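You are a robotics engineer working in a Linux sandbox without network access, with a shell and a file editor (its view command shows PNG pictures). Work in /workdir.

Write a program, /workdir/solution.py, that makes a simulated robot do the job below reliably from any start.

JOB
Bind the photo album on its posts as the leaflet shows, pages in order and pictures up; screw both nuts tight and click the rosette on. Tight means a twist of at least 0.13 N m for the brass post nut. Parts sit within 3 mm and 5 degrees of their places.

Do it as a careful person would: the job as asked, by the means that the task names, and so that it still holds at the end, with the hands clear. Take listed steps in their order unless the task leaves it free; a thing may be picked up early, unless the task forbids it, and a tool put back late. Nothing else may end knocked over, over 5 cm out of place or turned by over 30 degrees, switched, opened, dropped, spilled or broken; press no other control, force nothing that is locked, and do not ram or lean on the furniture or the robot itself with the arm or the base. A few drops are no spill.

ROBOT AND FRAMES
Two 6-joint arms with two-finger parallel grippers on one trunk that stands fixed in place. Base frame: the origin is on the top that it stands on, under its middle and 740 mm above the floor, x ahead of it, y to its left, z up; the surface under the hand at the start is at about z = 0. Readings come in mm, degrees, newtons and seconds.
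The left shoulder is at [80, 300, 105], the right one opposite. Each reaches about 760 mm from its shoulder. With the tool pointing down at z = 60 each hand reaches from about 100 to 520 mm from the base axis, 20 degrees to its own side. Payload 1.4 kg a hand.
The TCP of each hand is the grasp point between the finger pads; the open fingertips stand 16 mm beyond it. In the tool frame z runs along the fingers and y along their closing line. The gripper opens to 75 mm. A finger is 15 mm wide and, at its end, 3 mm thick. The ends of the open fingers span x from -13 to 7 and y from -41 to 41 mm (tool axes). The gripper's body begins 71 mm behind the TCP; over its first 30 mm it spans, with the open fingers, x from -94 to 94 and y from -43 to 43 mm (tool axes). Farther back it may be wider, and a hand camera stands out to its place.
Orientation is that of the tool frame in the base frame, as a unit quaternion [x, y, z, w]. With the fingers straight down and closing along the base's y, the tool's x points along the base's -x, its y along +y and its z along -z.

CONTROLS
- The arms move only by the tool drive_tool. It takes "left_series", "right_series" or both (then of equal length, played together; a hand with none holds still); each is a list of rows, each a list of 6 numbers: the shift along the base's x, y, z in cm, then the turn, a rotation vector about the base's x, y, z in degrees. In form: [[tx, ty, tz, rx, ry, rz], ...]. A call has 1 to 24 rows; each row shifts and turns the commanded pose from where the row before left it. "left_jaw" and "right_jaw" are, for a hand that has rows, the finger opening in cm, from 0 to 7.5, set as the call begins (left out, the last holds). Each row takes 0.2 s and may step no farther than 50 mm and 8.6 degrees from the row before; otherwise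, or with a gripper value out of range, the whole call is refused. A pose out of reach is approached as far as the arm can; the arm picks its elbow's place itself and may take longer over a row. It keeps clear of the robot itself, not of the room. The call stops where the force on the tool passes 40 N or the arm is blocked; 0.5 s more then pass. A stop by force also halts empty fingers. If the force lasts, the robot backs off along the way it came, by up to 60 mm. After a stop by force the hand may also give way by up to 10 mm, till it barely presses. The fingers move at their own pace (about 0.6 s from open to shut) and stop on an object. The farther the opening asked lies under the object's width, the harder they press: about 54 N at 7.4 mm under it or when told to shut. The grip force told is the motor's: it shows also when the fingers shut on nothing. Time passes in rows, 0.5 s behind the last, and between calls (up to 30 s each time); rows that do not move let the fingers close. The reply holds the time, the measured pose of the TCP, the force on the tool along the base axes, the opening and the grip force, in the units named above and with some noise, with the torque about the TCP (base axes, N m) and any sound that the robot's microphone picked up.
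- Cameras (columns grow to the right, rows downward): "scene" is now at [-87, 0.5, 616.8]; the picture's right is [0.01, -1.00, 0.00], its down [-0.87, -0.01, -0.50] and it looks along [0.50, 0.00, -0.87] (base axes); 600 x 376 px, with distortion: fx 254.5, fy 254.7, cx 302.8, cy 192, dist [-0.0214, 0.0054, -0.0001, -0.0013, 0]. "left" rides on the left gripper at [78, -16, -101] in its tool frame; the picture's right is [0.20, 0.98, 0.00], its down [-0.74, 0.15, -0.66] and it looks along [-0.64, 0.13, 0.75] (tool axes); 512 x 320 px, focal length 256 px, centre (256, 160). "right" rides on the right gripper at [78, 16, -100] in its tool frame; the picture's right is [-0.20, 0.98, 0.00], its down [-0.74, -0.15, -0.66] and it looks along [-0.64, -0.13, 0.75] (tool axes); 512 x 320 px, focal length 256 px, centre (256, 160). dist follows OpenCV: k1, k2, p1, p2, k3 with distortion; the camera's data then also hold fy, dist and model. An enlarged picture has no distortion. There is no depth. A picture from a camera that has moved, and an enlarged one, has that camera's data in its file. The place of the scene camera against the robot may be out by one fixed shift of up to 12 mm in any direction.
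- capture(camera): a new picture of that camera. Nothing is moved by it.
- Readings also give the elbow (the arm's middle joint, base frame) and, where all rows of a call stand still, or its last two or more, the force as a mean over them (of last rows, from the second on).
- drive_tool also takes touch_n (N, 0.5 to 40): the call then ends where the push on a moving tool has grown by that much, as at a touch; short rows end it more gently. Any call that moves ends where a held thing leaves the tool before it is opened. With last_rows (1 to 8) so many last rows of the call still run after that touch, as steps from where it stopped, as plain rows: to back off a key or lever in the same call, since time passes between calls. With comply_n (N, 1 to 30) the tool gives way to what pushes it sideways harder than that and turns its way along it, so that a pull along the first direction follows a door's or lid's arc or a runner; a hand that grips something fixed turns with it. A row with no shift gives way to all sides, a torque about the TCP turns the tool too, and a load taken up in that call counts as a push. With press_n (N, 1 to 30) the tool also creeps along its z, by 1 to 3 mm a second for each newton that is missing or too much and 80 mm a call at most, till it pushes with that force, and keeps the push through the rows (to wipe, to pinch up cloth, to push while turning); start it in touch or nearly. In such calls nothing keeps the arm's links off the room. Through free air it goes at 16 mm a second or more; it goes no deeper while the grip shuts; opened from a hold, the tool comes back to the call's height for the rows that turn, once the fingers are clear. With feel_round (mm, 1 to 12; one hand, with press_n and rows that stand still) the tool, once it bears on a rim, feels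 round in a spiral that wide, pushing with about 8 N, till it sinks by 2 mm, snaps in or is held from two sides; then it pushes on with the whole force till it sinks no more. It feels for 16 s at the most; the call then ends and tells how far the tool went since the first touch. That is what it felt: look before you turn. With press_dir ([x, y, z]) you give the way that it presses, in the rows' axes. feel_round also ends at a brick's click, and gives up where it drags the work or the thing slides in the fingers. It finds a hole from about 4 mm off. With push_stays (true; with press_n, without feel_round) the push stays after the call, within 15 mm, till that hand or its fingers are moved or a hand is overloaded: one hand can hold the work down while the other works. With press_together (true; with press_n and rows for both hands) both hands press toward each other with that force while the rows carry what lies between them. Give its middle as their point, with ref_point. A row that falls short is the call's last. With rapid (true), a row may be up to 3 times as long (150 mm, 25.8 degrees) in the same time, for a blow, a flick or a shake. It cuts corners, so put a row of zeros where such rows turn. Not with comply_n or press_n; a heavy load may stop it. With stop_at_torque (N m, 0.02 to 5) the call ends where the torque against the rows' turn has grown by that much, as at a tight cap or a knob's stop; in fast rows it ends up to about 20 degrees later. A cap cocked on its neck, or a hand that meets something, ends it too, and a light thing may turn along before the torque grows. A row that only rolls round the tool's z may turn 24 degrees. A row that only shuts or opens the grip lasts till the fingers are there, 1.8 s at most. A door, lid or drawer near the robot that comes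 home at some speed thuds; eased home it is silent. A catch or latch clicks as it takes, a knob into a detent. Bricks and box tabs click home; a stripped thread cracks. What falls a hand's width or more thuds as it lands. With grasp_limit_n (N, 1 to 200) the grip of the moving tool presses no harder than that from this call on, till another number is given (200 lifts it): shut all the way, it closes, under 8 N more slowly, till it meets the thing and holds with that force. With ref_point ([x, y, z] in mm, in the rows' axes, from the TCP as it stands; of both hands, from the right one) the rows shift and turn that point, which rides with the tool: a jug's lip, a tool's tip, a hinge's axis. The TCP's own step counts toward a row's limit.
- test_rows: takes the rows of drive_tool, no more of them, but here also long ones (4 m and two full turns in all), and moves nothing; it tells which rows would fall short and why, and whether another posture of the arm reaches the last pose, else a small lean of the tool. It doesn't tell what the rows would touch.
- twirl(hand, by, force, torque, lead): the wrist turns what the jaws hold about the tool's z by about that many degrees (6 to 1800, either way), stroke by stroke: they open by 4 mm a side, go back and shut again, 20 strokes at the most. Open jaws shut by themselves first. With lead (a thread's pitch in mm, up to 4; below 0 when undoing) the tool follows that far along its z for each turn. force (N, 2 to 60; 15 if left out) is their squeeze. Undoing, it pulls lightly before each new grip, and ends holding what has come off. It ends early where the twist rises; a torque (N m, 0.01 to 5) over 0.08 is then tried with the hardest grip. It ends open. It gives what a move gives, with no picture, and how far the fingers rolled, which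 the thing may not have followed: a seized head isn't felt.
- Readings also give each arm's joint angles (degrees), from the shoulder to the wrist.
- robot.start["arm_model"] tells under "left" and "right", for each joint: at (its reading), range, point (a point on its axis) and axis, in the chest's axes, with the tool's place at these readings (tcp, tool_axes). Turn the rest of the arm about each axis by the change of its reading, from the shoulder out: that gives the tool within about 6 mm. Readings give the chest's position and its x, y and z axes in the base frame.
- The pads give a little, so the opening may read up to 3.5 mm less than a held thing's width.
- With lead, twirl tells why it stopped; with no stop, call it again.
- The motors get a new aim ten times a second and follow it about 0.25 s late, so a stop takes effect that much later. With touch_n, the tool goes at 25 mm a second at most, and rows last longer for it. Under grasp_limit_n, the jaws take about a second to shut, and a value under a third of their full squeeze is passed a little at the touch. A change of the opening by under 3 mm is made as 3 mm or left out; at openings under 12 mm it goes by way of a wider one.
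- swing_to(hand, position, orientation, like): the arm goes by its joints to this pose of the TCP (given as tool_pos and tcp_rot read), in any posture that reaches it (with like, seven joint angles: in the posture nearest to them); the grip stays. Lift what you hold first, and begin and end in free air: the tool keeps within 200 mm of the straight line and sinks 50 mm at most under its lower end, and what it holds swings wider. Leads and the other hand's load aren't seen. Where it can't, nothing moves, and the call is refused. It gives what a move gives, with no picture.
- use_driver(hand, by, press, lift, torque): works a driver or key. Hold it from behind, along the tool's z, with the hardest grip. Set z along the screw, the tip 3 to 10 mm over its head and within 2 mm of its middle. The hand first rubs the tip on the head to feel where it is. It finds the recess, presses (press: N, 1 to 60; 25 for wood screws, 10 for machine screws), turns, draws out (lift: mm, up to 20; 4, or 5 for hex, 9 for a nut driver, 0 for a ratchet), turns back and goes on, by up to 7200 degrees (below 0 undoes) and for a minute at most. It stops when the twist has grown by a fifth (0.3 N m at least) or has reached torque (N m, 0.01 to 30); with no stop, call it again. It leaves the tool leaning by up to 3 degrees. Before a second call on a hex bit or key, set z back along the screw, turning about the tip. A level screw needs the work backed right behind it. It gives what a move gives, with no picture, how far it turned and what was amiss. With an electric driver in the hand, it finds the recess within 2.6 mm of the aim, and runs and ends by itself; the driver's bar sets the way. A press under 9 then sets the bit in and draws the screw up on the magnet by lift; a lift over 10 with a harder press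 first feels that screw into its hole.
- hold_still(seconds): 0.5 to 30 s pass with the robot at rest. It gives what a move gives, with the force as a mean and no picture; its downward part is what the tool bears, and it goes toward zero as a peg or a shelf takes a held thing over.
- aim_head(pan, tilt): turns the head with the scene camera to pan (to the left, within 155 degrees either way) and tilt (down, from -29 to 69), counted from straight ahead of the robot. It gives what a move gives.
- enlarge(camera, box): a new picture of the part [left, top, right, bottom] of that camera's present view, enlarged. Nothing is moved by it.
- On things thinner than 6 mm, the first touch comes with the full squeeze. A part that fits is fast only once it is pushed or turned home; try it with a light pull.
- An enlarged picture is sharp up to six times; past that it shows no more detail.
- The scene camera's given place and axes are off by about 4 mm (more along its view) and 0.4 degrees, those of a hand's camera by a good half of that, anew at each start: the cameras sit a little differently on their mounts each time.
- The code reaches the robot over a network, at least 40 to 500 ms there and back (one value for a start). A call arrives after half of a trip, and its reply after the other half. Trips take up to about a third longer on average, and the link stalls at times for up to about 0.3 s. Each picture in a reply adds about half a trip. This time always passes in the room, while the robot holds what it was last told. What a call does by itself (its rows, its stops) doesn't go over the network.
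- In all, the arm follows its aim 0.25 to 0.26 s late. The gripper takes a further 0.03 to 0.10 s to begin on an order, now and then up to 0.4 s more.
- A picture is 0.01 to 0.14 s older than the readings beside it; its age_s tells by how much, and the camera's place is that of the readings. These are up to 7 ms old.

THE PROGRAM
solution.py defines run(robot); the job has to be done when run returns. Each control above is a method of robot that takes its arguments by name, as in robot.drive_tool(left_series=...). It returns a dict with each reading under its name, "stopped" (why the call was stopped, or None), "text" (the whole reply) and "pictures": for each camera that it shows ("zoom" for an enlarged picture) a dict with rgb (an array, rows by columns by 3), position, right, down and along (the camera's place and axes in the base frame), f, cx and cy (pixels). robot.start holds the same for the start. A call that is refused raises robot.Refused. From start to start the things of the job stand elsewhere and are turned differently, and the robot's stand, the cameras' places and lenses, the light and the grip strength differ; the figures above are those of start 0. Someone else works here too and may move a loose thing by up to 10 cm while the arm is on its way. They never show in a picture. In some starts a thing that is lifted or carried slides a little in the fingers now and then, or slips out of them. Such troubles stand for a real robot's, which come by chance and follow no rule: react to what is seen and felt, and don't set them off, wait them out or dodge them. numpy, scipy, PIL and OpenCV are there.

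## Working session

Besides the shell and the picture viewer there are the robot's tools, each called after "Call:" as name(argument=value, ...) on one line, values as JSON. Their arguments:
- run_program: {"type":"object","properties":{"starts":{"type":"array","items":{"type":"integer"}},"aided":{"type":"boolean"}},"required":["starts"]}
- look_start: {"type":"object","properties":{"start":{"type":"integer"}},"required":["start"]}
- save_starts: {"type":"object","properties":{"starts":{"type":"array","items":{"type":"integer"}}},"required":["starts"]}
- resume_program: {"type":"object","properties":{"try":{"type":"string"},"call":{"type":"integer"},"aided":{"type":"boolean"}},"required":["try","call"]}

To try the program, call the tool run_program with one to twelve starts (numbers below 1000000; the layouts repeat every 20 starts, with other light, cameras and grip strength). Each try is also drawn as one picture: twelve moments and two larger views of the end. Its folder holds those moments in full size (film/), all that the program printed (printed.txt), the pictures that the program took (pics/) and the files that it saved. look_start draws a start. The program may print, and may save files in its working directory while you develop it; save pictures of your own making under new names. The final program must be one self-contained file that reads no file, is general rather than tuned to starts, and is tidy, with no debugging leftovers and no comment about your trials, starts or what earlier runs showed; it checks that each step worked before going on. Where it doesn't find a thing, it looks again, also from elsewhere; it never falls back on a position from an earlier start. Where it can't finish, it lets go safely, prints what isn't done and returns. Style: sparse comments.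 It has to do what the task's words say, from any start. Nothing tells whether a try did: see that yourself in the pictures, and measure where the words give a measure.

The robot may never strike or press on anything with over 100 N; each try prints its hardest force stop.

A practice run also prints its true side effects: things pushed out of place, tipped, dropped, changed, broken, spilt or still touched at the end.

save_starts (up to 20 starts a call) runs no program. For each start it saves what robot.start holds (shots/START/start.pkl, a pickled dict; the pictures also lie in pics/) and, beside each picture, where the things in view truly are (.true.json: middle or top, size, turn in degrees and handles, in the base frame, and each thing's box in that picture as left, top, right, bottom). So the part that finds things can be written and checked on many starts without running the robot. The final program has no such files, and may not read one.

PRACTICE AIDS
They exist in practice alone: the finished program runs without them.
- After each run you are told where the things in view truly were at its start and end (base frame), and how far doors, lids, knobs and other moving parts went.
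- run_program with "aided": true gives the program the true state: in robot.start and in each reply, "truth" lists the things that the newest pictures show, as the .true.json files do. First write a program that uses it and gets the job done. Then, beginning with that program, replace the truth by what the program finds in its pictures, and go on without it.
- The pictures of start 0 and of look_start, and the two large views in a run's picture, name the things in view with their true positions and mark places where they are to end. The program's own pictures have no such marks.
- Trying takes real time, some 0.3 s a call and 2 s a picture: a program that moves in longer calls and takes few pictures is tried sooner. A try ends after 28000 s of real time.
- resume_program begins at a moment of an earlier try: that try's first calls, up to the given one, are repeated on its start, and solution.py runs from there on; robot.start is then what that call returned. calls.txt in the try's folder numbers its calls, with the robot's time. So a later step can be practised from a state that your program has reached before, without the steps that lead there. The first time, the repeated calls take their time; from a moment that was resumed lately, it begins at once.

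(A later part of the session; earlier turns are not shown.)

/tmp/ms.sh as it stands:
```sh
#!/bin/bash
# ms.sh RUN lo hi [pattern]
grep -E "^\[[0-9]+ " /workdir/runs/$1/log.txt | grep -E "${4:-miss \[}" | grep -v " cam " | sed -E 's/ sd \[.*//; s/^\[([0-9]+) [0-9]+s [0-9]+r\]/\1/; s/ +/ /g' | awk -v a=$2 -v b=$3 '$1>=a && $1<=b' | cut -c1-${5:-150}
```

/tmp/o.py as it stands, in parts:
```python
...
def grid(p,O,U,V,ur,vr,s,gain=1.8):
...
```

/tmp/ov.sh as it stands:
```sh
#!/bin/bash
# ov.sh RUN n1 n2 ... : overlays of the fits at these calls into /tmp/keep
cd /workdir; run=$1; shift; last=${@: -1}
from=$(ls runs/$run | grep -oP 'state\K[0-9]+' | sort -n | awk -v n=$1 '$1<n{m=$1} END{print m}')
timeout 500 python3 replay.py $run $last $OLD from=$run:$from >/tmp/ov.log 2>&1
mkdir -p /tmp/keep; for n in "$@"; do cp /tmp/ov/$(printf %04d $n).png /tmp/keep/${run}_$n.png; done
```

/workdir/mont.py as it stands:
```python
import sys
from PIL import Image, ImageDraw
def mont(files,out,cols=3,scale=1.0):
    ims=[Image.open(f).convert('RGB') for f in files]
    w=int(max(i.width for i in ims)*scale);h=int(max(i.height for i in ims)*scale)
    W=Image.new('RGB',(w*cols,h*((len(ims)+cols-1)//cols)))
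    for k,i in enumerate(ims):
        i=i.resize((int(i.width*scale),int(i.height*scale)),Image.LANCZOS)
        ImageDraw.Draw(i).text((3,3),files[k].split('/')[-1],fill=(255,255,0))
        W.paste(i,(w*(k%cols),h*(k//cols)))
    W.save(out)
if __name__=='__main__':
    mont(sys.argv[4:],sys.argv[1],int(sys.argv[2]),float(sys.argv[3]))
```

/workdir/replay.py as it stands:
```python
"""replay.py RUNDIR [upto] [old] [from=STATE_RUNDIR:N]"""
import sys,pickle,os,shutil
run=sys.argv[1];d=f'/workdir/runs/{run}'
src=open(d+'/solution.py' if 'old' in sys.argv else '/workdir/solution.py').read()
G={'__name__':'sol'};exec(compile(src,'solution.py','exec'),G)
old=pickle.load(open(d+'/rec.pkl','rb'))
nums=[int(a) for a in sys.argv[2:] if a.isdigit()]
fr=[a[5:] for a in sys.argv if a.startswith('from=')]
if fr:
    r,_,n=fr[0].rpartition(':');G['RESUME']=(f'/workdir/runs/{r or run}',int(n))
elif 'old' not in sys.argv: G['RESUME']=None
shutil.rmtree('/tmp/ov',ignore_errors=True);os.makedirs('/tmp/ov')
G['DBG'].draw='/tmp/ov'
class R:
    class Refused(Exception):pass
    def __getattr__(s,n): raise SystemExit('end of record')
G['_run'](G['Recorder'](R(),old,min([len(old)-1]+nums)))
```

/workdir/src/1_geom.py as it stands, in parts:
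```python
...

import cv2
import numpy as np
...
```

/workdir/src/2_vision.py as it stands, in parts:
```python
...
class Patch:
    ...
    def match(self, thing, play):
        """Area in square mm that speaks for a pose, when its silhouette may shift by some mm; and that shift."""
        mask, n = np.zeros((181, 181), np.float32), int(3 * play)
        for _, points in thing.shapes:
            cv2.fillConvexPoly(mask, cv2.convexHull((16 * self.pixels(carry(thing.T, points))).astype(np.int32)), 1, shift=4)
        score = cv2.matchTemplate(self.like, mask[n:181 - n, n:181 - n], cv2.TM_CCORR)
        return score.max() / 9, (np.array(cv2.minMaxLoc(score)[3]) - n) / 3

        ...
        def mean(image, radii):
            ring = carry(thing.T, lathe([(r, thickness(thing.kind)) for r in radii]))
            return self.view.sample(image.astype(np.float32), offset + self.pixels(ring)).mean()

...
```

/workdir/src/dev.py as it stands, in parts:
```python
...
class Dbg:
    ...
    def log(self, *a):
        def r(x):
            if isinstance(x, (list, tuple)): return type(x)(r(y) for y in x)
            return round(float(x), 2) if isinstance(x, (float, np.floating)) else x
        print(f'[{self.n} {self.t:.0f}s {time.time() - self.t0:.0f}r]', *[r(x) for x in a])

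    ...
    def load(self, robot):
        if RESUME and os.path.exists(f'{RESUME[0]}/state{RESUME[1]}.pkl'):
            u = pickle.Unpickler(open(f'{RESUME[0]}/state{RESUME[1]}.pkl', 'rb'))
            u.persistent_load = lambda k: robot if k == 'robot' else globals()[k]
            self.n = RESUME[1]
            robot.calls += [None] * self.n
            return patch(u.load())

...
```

```bash
cd /workdir && cat > /tmp/trk.py <<'E'
import pickle,sys,numpy as np
run,word=sys.argv[1:3]; c=pickle.load(open(f'/workdir/runs/{run}/rec.pkl','rb'))
last=None
for n,x in enumerate(c):
    r=x[2] if isinstance(x[2],dict) else {}
    for t in r.get('truth') or []:
        if word in t.get('name',''):
            p=np.array(t.get('middle',t.get('top')))
            if last is None or np.abs(p-last).max()>=2: print(n,p,end=' | ');last=p
print()
E
cat /tmp/tr.py | head -12; python3 /tmp/trk.py 041_start40 "front cover"; python3 /tmp/trk.py 041_start52 "front cover"
```

```text
import pickle,sys
run=sys.argv[1]; word=sys.argv[2].split(','); ns=[int(a) for a in sys.argv[3:]]
c=pickle.load(open(f'/workdir/runs/{run}/rec.pkl','rb'))
for n in ns:
    r=c[n][2] if n else c[0]
    for t in r.get('truth',[]):
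        if any(w in t['name'] for w in word): print(n,t['name'],t.get('centre'),t.get('yaw'),t.get('tilt'))Traceback (most recent call last):
  File "/tmp/trk.py", line 5, in <module>
    r=x[2] if isinstance(x[2],dict) else {}
                         ~^^^
KeyError: 2
Traceback (most recent call last):
  File "/tmp/trk.py", line 5, in <module>
    r=x[2] if isinstance(x[2],dict) else {}
                         ~^^^
KeyError: 2
```

```bash
cd /workdir && cat > /tmp/trk.py <<'E'
import pickle,sys,numpy as np
run,word=sys.argv[1:3]; c=pickle.load(open(f'/workdir/runs/{run}/rec.pkl','rb'))
last=None
for n,x in enumerate(c):
    r=x[2] if n and isinstance(x[2],dict) else {}
    for t in r.get('truth') or []:
        if word in t.get('name',''):
            p=np.r_[t['centre'],t.get('tilt') or 0]
            if last is None or np.abs(p-last).max()>=2: print(n,p.astype(int),end=' | ');last=p
print()
E
python3 /tmp/trk.py 041_start40 "front cover"; python3 /tmp/trk.py 041_start52 "front cover"
```

```text
1 [428 282  24   0] | 697 [430 282  24   0] | 698 [432 282  42   0] | 699 [429 284  87   0] | 700 [351 238  92   0] | 704 [350  86  83   1] | 707 [350  85  74   1] | 710 [351  88  74   1] | 713 [351  89  71   1] | 719 [352  88  68   2] | 722 [351  86  71   1] | 725 [351  86  75   2] | 728 [349  89  70   2] | 731 [351  87  74   1] | 734 [350  88  70   1] | 737 [350  86  72   1] | 743 [350  87  66   1] | 746 [350  88  60   1] | 749 [351  88  56   2] | 752 [351  88  54   1] | 794 [349  88  54   1] | 817 [351  88  54   0] | 823 [351  86  54   0] | 862 [351  87  55   5] | 865 [350  87  54   3] | 866 [351  87  55   5] | 868 [351  87  55   9] | 873 [352  87  56  12] | 1014 [350  86  56  12] | 1194 [351  88  55  12] | 1219 [355  87  58   8] | 1255 [354  87  56   0] | 1256 [354  88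  55   2] | 1259 [354  88  58   8] | 
1 [428 282  24   0] | 639 [429 282  42   0] | 640 [429 282  86   0] | 641 [349 236  92   0] | 645 [350  85  83   1] | 648 [349  89  76   0] | 651 [350  89  69   1] | 657 [350  88  63   0] | 660 [350  88  57   0] | 669 [350  87  59   1] | 684 [350  88  56   1] | 738 [349  87  58   1] | 759 [349  87  56   0] | 765 [349  88  58   1] | 767 [348  89  85   2] | 770 [348 238  93   1] | 777 [351  85  83   1] | 780 [347  88  75   1] | 783 [351  87  74   1] | 786 [350  89  69   1] | 789 [351  88  71   1] | 792 [349  89  71   1] | 798 [349  88  64   1] | 801 [350  88  57   1] | 804 [350  88  54   1] | 1003 [350  90  63   7] | 1004 [350  92  56   2] | 1037 [350  95  56   2] | 1047 [350  97  56   2] | 1059 [340  93  59  11] | 1060 [339  92  60  13] | 1063 [338  86  60  14] | 1064 [334  86  61  18] | 1066 [331  86  61  22] | 1067 [333  86  61  19] | 1068 [328  86  62  24] | 1070 [281  86  37  98] | 
```

```bash
cd /workdir && /tmp/ms.sh 041_start52 955 1072 "track|regrip|wind|depth|TROUBLE|holds|posts \[|plan|short|anchor" 200 | sed -E "s/\[\(\[.*//" | awk '!/anchor/ || $1>995' | tail -64
```

```text
955 wind 0.28 stopped in row 3 (left hand): the torque grew by the amount 28.03 [-0.7 -3.09 0.67] 19.7 [ 4. -2.6 2.7] -0.06
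958 depth [ 1.7 -0.72 -10.73] (93, 0.74) 
960 plan nut [210.17 -12.73 18.5 ] [ 0. -0. 1.] left 45 0 0 None 0 True
970 holds 19.4 [-2.09 0.48 9.74] [-0.3 0.4 0.62 0.07 0.13 -0.07] (40, 0.53)
976 posts [354.3 87.46 9. ] -0.24 [(15, 1.0), (15, 0.94)] top [-0.7 1.13 41.56 -0.23 -0.3 -0.47] [(305, 0.96), (214, 0.64)]
979 track [ 0.21 0.07 0.05 0.3 -0.95 -0.04] (32, 0.4) (52, 0.63) in hand [-2.06 0.52 9.7 ] miss [-0.47 0.61 16.03] lean 0.77 [-3.7 3.3 -1.5]
982 track [ 0.18 0.03 0.29 -0.47 0.14 -0.07] (39, 0.51) (34, 0.45) in hand [-1.9 0.69 9.4 ] miss [-1.46 1.09 2.44] lean 0.36 [-2. 3.1 0.2]
985 track [ 0.06 0.04 0.07 -0.12 -0.16 -0.02] (40, 0.51) (34, 0.45) in hand [-1.83 0.7 9.33] miss [-1.56 0.05 1.89] lean 0.68 [-1.1 -0.5 -0.9]
988 track [ 0.11 -0.02 0.02 0.05 -0.36 0.03] (39, 0.5) (35, 0.46) in hand [-1.85 0.76 9.31] miss [-0.23 -0.83 3.09] lean 1.27 [-1.9 1.4 -1.9]
991 track [ 0.11 -0.06 -0.01 -0.04 -0.13 -0.11] (39, 0.49) (35, 0.46) in hand [-1.87 0.86 9.32] miss [ 0.45 -0.72 3.36] lean 1.49 [-2.8 0.5 -0.7]
994 track [ 0.09 -0.12 -0.19 -0.07 -0.61 -0.16] (42, 0.55) (32, 0.46) in hand [-1.98 0.87 9.51] miss [ 0.27 0.31 -1.59] lean 2.15 [ 0. -1.1 1. ]
996 anchor [ 0.74 0.28 -0.62 -0.05 0.03 -0.08] (66, 0.37)
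998 anchor [ 0.8 0.32 -0.46 -0.06 0.02 -0.1 ] (66, 0.37)
1000 anchor [ 0.83 0.37 -0.33 -0.05 0.03 -0.08] (67, 0.38)
1001 TROUBLE File "solution.py", line 1830, in work
1011 posts [355.82 91.74 9. ] -0.2 [(12, 0.8), (17, 1.0)] top [-0.61 0.97 41.82 0.9 -0.42 -0.3 ] [(303, 0.94), (224, 0.66)]
1013 anchor [ 0.65 -0.55 -0.85 -0.08 -0.11 -0.27] (136, 0.64)
1014 track [-0.26 0.66 -0.16 4.82 -0.57 0.11] (41, 0.53) (50, 0.62) in hand [-2.21 0.57 9.69] miss [ 0.89 0.51 13.51] lean 4.9 [-3.3 3. -1.7]
1016 anchor [ 0.26 1. 0.14 -0.05 -0.05 -0.03] (124, 0.68)
1017 track [-0.03 0.07 -0.04 0.65 0.42 0.01] (41, 0.54) (47, 0.61) in hand [-2.24 0.62 9.74] miss [-1.63 1.54 3.3 ] lean 5.38 [ 0.6 -0.2 0.6]
1019 anchor [ 0. 0.01 -0.32 -0.06 -0.04 -0.12] (126, 0.67)
1020 track [-0.06 0.02 -0.06 0.32 0.37 -0.04] (43, 0.57) (46, 0.64) in hand [-2.27 0.63 9.8 ] miss [-0.28 -0.47 1.64] lean 5.59 [-1.9 1.4 0.2]
1022 anchor [-0.23 -0.46 0.05 -0.06 0.02 -0.14] (121, 0.64)
1023 track [-0.03 0.1 0.06 0.3 0.21 0.01] (43, 0.57) (46, 0.65) in hand [-2.22 0.62 9.75] miss [-0.45 -0.34 -1.03] lean 5.82 [-0.9 -1. 0.6]
1025 anchor [ 0.99 -0.48 0.02 -0.09 -0.08 -0.29] (115, 0.65)
1026 track [-0.46 -0.17 -0.09 -2.52 1.27 -0.01] (44, 0.58) (34, 0.49) in hand [-2.05 0.31 9.8 ] miss [-0.47 -0.28 -5.01] lean 3.07 [ 3.4 -2.3 5.6]
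1029 anchor [-0.86 -0.72 -0.13 0.01 0.21 -0.24] (205, 0.56)
1032 regrip [ 0.76 0.5 1.22 -0.13 -0.21 0.14] 19.7 [ 1.5 -0.4 3.9]
1033 wind 0.1 -121.25 [-0.65 -2.85 1.45] 19.4 [ 2.3 -3.7 7.7] 0.06
1036 regrip [ 0.69 1.12 0.54 0.32 -0.06 -0.27] 19.9 [-1.5 0.7 0.8]
1037 wind 0.1 -121.1 [-0.29 -0.87 1.32] 19.7 [ 1.8 -3.4 4.8] 0.06
1041 regrip [ 0.31 0.21 0.12 -0.07 -0.31 0.29] 20.2 [-2.5 0.4 0.2]
1042 wind 0.1 -120.98 [ 0.2 -0.34 0.99] 19.9 [ 2.7 -1.1 2.9] 0.07
1044 depth [ 0.37 -0.11 -5.11] (58, 0.55) 
1046 regrip [-0.28 -0.42 0.01 0.19 -0.3 -0.53] 19.9 [0.7 0.4 0.2]
1047 wind 0.1 -120.99 [0.76 1.2 2.14] 19.7 [ 3.9 -3.1 5. ] 0.07
1051 regrip [-1.6 -0.72 0.36 -0.27 0.23 0.44] 19.7 [-0.9 0.2 0.2]
1052 wind 0.1 -121.22 [0.14 0.6 2.79] 19.7 [ 4.3 -1.7 4.4] 0.05
1055 regrip [-1.58 0.28 -1.05 -0.53 -0.18 -0.28] 19.9 [2. 0.1 0.4]
1056 wind 0.1 -120.97 [0.21 0.18 0.65] 19.7 [ 2. -2.3 6.1] 0.09
1058 depth [-0.6 0.22 -6.17] (61, 0.58) 
1060 short left 14.48 3.87 [6.5 6.4 8.2]
1061 short left 12.31 3.36 [12.6 10.1 11.7]
1062 short left 10.47 2.79 [11.6 12.5 13.2]
1063 regrip [-6. -2.83 -3.27 -0.58 1.63 0.32] 0.0 [6.7 8.5 8. ]
1065 anchor [-0.15 1.44 3.14 0.21 0.07 0.21] (32, 0.09)
1066 short left 8.7 2.63 [11.3 5.8 14.1]
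1067 regrip [-10.89 -2.78 -0.2 -1.08 2.25 0.3 ] 0.0 [ 8.6 7.5 10.4]
1068 TROUBLE Traceback (most recent call last):
```

```bash
cd /workdir && cat > /tmp/sh.py <<'E'
import re,sys,glob,numpy as np,collections
D=collections.defaultdict(list)
for r in sys.argv[1:]:
  for f in sorted(glob.glob(f'runs/{r}_start*/log.txt')):
    for l in open(f):
        m=re.match(r'\[(\d+) \d+s \d+r\] +(track|anchor|in hand|refind|posts|holds|locate|depth)\b',l)
        if not m: continue
        k=m.group(2)+('R' if 'in hand [' in l and m.group(2)=='track' else '')
        if k=='posts' and 'top' not in l: continue
        for i,(h,s) in enumerate(re.findall(r'\((\d+), ([01]\.\d+)\)',l)):
            D[k,i].append((int(h),float(s),f.split('/')[1][9:]+':'+m.group(1)))
for k,v in sorted(D.items()):
    h=np.array([x[0] for x in v]);s=np.array([x[1] for x in v])
    print(k,len(v),'hits',np.percentile(h,[0,0.5,2,10,50]).astype(int),'share',np.percentile(s,[0,0.5,2,10,50]).round(2),[x[2] for x in sorted(v,key=lambda x:x[1])[:4]])
E
python3 /tmp/sh.py 041 033
```

```text
('anchor', 0) 493 hits [ 32  66  98 122 147] share [0.09 0.37 0.45 0.49 0.59] ['52:1065', '52:996', '52:998', '52:1000']
('depth', 0) 142 hits [48 48 49 55 73] share [0.55 0.56 0.58 0.62 0.68] ['52:1044', '40:814', '45:757', '52:1058']
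('holds', 0) 60 hits [ 0  7 25 31 40] share [0.   0.09 0.33 0.41 0.55] ['37:576', '57:897', '31:679', '42:1006']
('in hand', 0) 249 hits [ 22  22  63  79 149] share [0.13 0.21 0.66 0.76 0.87] ['49:735', '47:345', '42:136', '47:387']
('locate', 0) 1279 hits [  0   0   0  12 255] share [0.   0.   0.   0.26 0.7 ] ['40:691', '40:693', '40:693', '42:781']
('posts', 0) 299 hits [ 0  0  0 15 28] share [0.   0.   0.   0.86 0.97] ['40:1141', '40:1224', '42:1132', '45:1001']
('posts', 1) 299 hits [ 0  0  0 16 30] share [0.   0.   0.   0.71 0.94] ['40:1141', '40:1224', '42:1132', '45:1001']
('posts', 2) 299 hits [ 45  45  98 154 307] share [0.14 0.14 0.5  0.76 0.92] ['52:1081', '52:1093', '52:1105', '52:1117']
('posts', 3) 299 hits [ 40  54  95 108 217] share [0.16 0.16 0.52 0.63 0.8 ] ['52:1081', '52:1093', '52:1105', '52:1117']
('refind', 0) 475 hits [ 25  71  75  83 147] share [0.14 0.26 0.63 0.76 0.89] ['26:213', '30:475', '30:512', '30:550']
('track', 0) 2468 hits [  9  42  62  91 163] share [0.05 0.3  0.41 0.61 0.91] ['34:346', '34:343', '34:340', '40:630']
('track', 1) 2468 hits [  7  69  78 108 170] share [0.05 0.38 0.55 0.7  0.89] ['34:343', '34:346', '34:340', '42:488']
('trackR', 0) 359 hits [15 16 18 27 40] share [0.38 0.4  0.41 0.48 0.54] ['54:1065', '40:1204', '52:979', '28:728']
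('trackR', 1) 359 hits [20 23 24 25 36] share [0.37 0.39 0.42 0.45 0.57] ['45:1004', '40:999', '40:993', '54:1059']
```

```bash
cd /workdir && cat > /tmp/st2.py <<'E'
import re,sys,glob,numpy as np
import matplotlib; matplotlib.use('Agg'); import matplotlib.pyplot as P
R=[]
for f in sorted(glob.glob(f'runs/{sys.argv[1]}_start*/log.txt')):
    prev=None
    for l in open(f):
        if re.match(r'\[\d+ \d+s \d+r\] grips',l): who=l.split()[5][0];kind=l.split()[4]
        if re.match(r'\[\d+ \d+s \d+r\] posts \[.* top',l): prev=None
        m=re.match(r'\[\d+ \d+s \d+r\] miss \[([^\]]*)\].* sent (\S+)',l)
        if m:
            v=np.array(m.group(1).split(),float).reshape(2,3); sent=float(m.group(2))
            if prev is not None and -10.8<prev[:,2].max()<-4 and sent<-12.5:
                R.append((who=='l',kind=='spacer',v[:,2].max()>-13,*prev.mean(0)[:2],*v.mean(0)[:2],v[0,0]-v[1,0]))
            prev=v
R=np.array(R,float); fig,a=P.subplots(2,2,figsize=(10,10))
for i in (0,1):
  for j in (0,1):
    for c,col in ((0,'g'),(1,'r')):
        r=R[(R[:,0]==1-i)&(R[:,2]==c)]; a[i,j].plot(r[:,3+2*j],r[:,4+2*j],col+'o',ms=5)
    a[i,j].set_xlim(-1.5,1.5);a[i,j].set_ylim(-1.5,1.5);a[i,j].grid();a[i,j].set_title(('left','right')[i]+(' before',' after')[j])
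P.tight_layout();P.savefig('/tmp/m.png',dpi=80)
print(len(R),R[:,2].mean(),'spacer',R[R[:,1]==1,2].mean(),'page',R[R[:,1]==0,2].mean(), 'yaw',np.abs(R[R[:,2]==1,7]).mean(),np.abs(R[R[:,2]==0,7]).mean())
E
python3 /tmp/st2.py 041
```

```text
Traceback (most recent call last):
  File "/tmp/st2.py", line 2, in <module>
    import matplotlib; matplotlib.use('Agg'); import matplotlib.pyplot as P
    ^^^^^^^^^^^^^^^^^
ModuleNotFoundError: No module named 'matplotlib'
```

View /tmp/m.png

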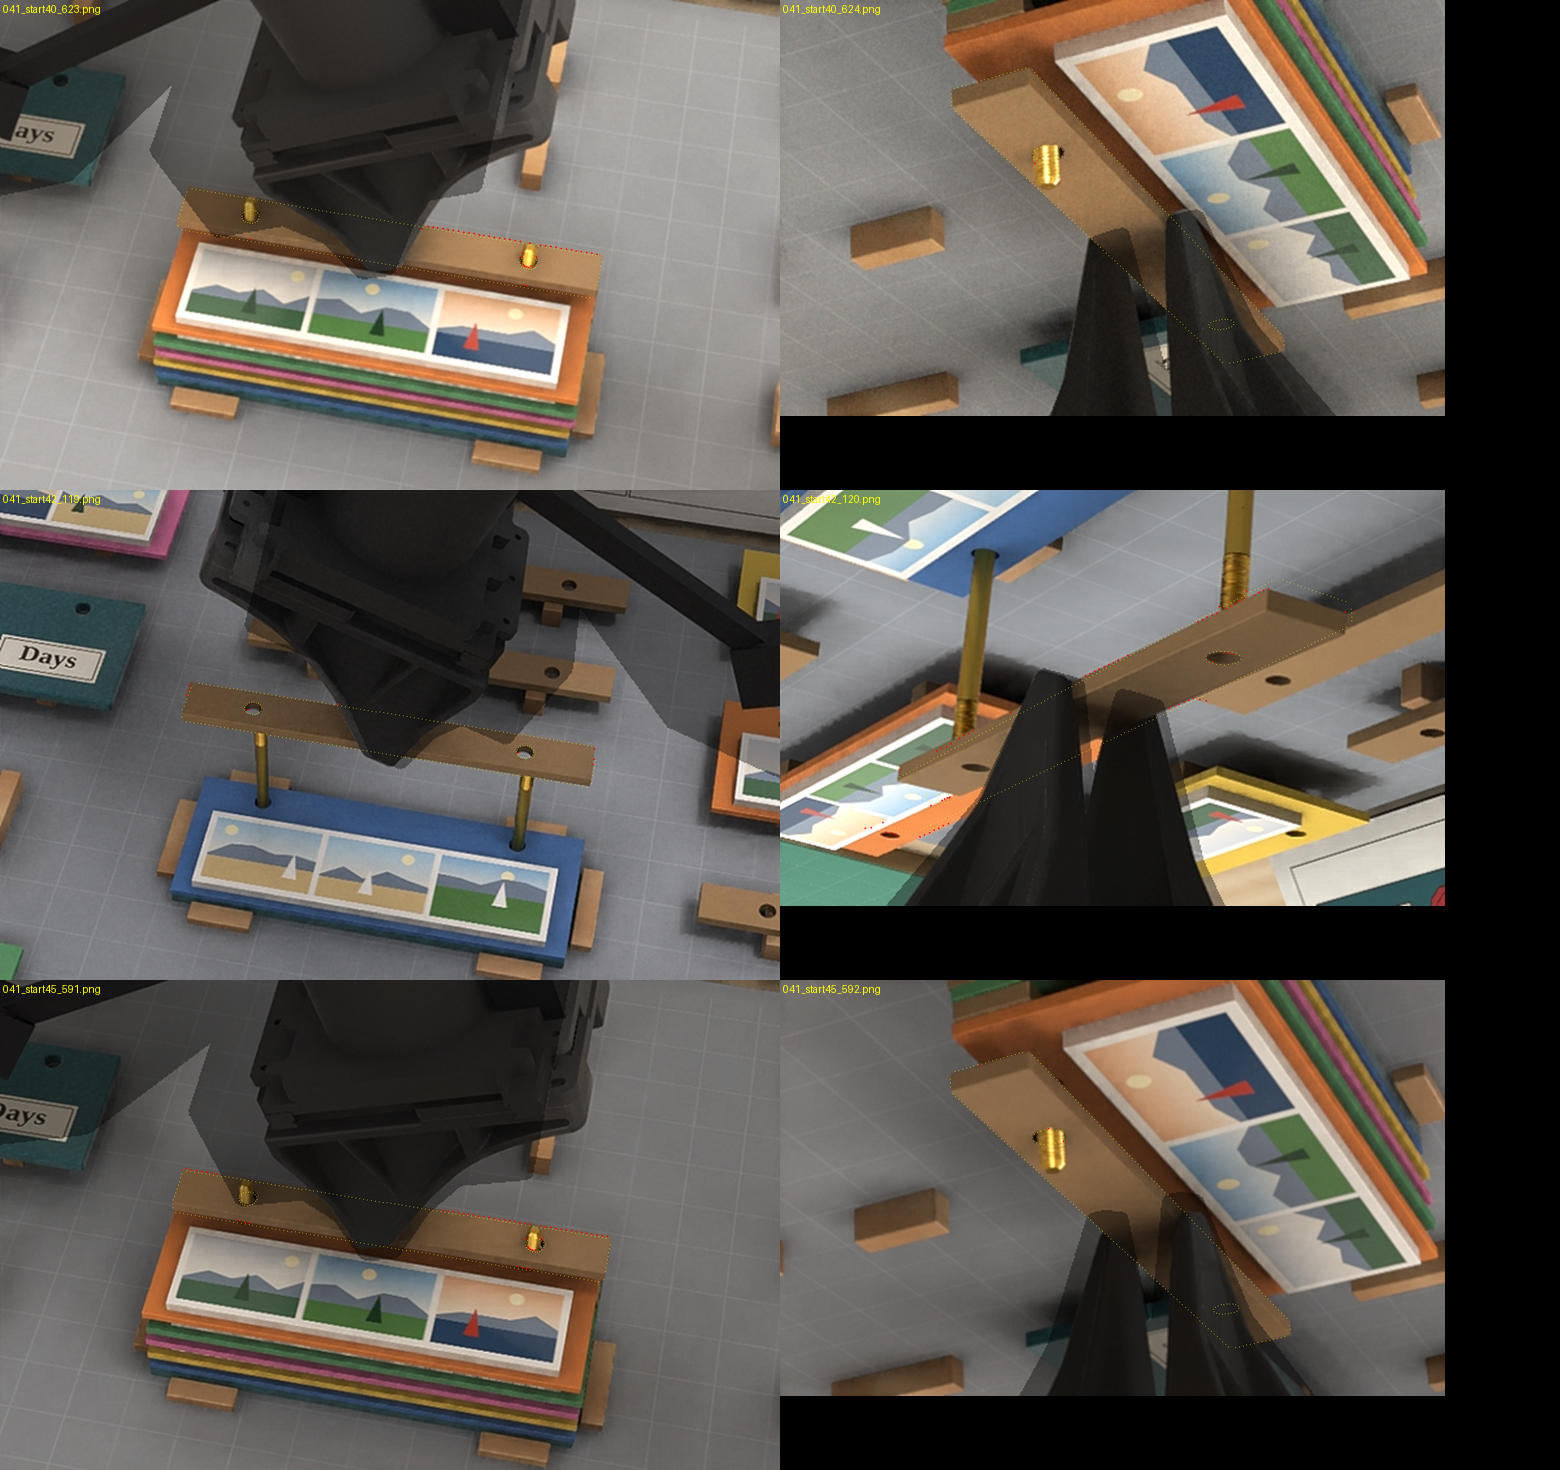

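```bash
cd /workdir && python3 - <<'E'
s=open('/tmp/st2.py').read()
s=s.replace("import matplotlib; matplotlib.use('Agg'); import matplotlib.pyplot as P","import cv2")
i=s.index('R=np.array'); j=s.index('print(len')
s=s[:i]+'''R=np.array(R,float); im=np.full((700,700,3),255,np.uint8)
for i in (0,1):
  for j in (0,1):
    o=np.array([175+350*j,175+350*i])
    for r in (50,100): cv2.circle(im,tuple(map(int,o)),r,(200,200,200))
    cv2.putText(im,('left','right')[i]+(' before',' after')[j],tuple(map(int,o-(160,155))),0,0.5,(0,0,0))
    for r in R[R[:,0]==1-i]: cv2.circle(im,tuple(map(int,o+100*r[3+2*j:5+2*j]*[1,-1])),4,(0,0,255) if r[2] else (0,160,0),-1)
cv2.imwrite('/tmp/m.png',im)
'''+s[j:]
open('/tmp/st2.py','w').write(s)
E
python3 /tmp/st2.py 041
```

```text
173 0.5549132947976878 spacer 0.5342465753424658 page 0.57 yaw 0.20260416666666667 0.23623376623376624
```

View /tmp/m.png

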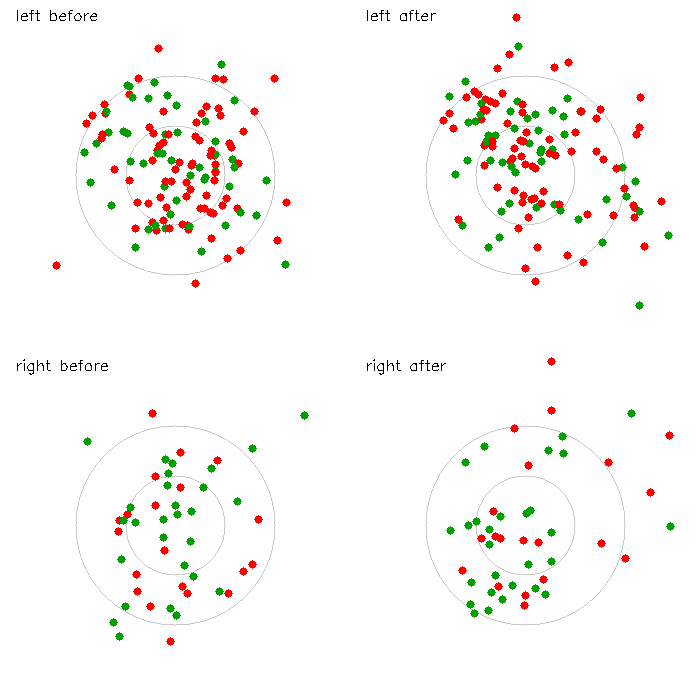

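```bash
cd /workdir && /tmp/ms.sh 041_start42 100 140 "in hand|track|gripped|refind" 130; /tmp/ms.sh 041_start49 725 745 "in hand|track|gripped|refind" 130; OLD=old /tmp/ov.sh 041_start42 136;  OLD=old /tmp/ov.sh 041_start47 345; OLD=old /tmp/ov.sh 041_start49 735; python3 mont.py /tmp/m.png 3 0.5 /tmp/keep/041_start42_136.png /tmp/keep/041_start47_345.png /tmp/keep/041_start49_735.png; grep -h -A1 "^\[[0-9]* [0-9]*s [0-9]*r\] back \[" runs/041_start5*/log.txt | cut -d']' -f2- | grep -v "^--" | tr '\n' ' '
```

```text
102 refind spacer [ 0.17 0.5 -0.14 -0.02 -0. -0.07] (84, 0.97) [1.0]
104 refind spacer [-0.48 -0.35 0.36 0.12 -0. 0.11] (114, 0.87) [1.0, 1.0]
108 gripped spacer 15.1 [-0.3 0.3 0.8]
112 in hand [-0.65 -4.44 2.78 -3.31 -2.92 -0.02] (74, 0.81) 15.1
117 track [-5.83 5.43 2.21 -1.25 2.45 -3.76] [(158, 0.95), (106, 0.52)]
120 track [-1.33 0.72 0.33 -1.27 1.34 -0.67] [(154, 0.93), (68, 0.35)]
123 track [-1.24 0.72 0.29 -1.22 1.36 -0.57] [(156, 0.95), (69, 0.35)]
126 track [-1.11 0.72 0.2 -1.19 1.6 -0.61] [(155, 0.94), (68, 0.34)]
136 in hand [-0.47 -2.51 2.48 -2.09 0.3 -3.59] (22, 0.22) 15.0
726 refind cover [-0.55 -0.22 -0.09 -0.1 0.02 0.02] (157, 0.79) [1.0, 1.0]
728 refind cover [-0.2 -0.26 1.03 0.26 -0.07 -0.1 ] (165, 0.69) [1.0, 1.0]
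731 gripped cover 55.0 [-0.2 0.3 -0.4]
735 in hand [-2.92 5.51 -0.05 -0.77 -1.15 0.5 ] (26, 0.13) 33.0
 back [353.02 280.97   9.  ] -0.29  posts [352.96 280.31   9.  ] -0.36  back [354.34  87.24   9.  ] -0.09  posts [354.43  87.17   9.  ] -0.18  back [342.28 139.96   9.  ] -0.3  posts [342.3  139.36   9.  ] -0.35  back [345.3   86.93   9.01] -0.32  posts [345.45  86.7    9.01] -0.26  back [350.64 181.56   9.  ] -0.31  posts [350.57 180.86   9.  ] -0.39 
```

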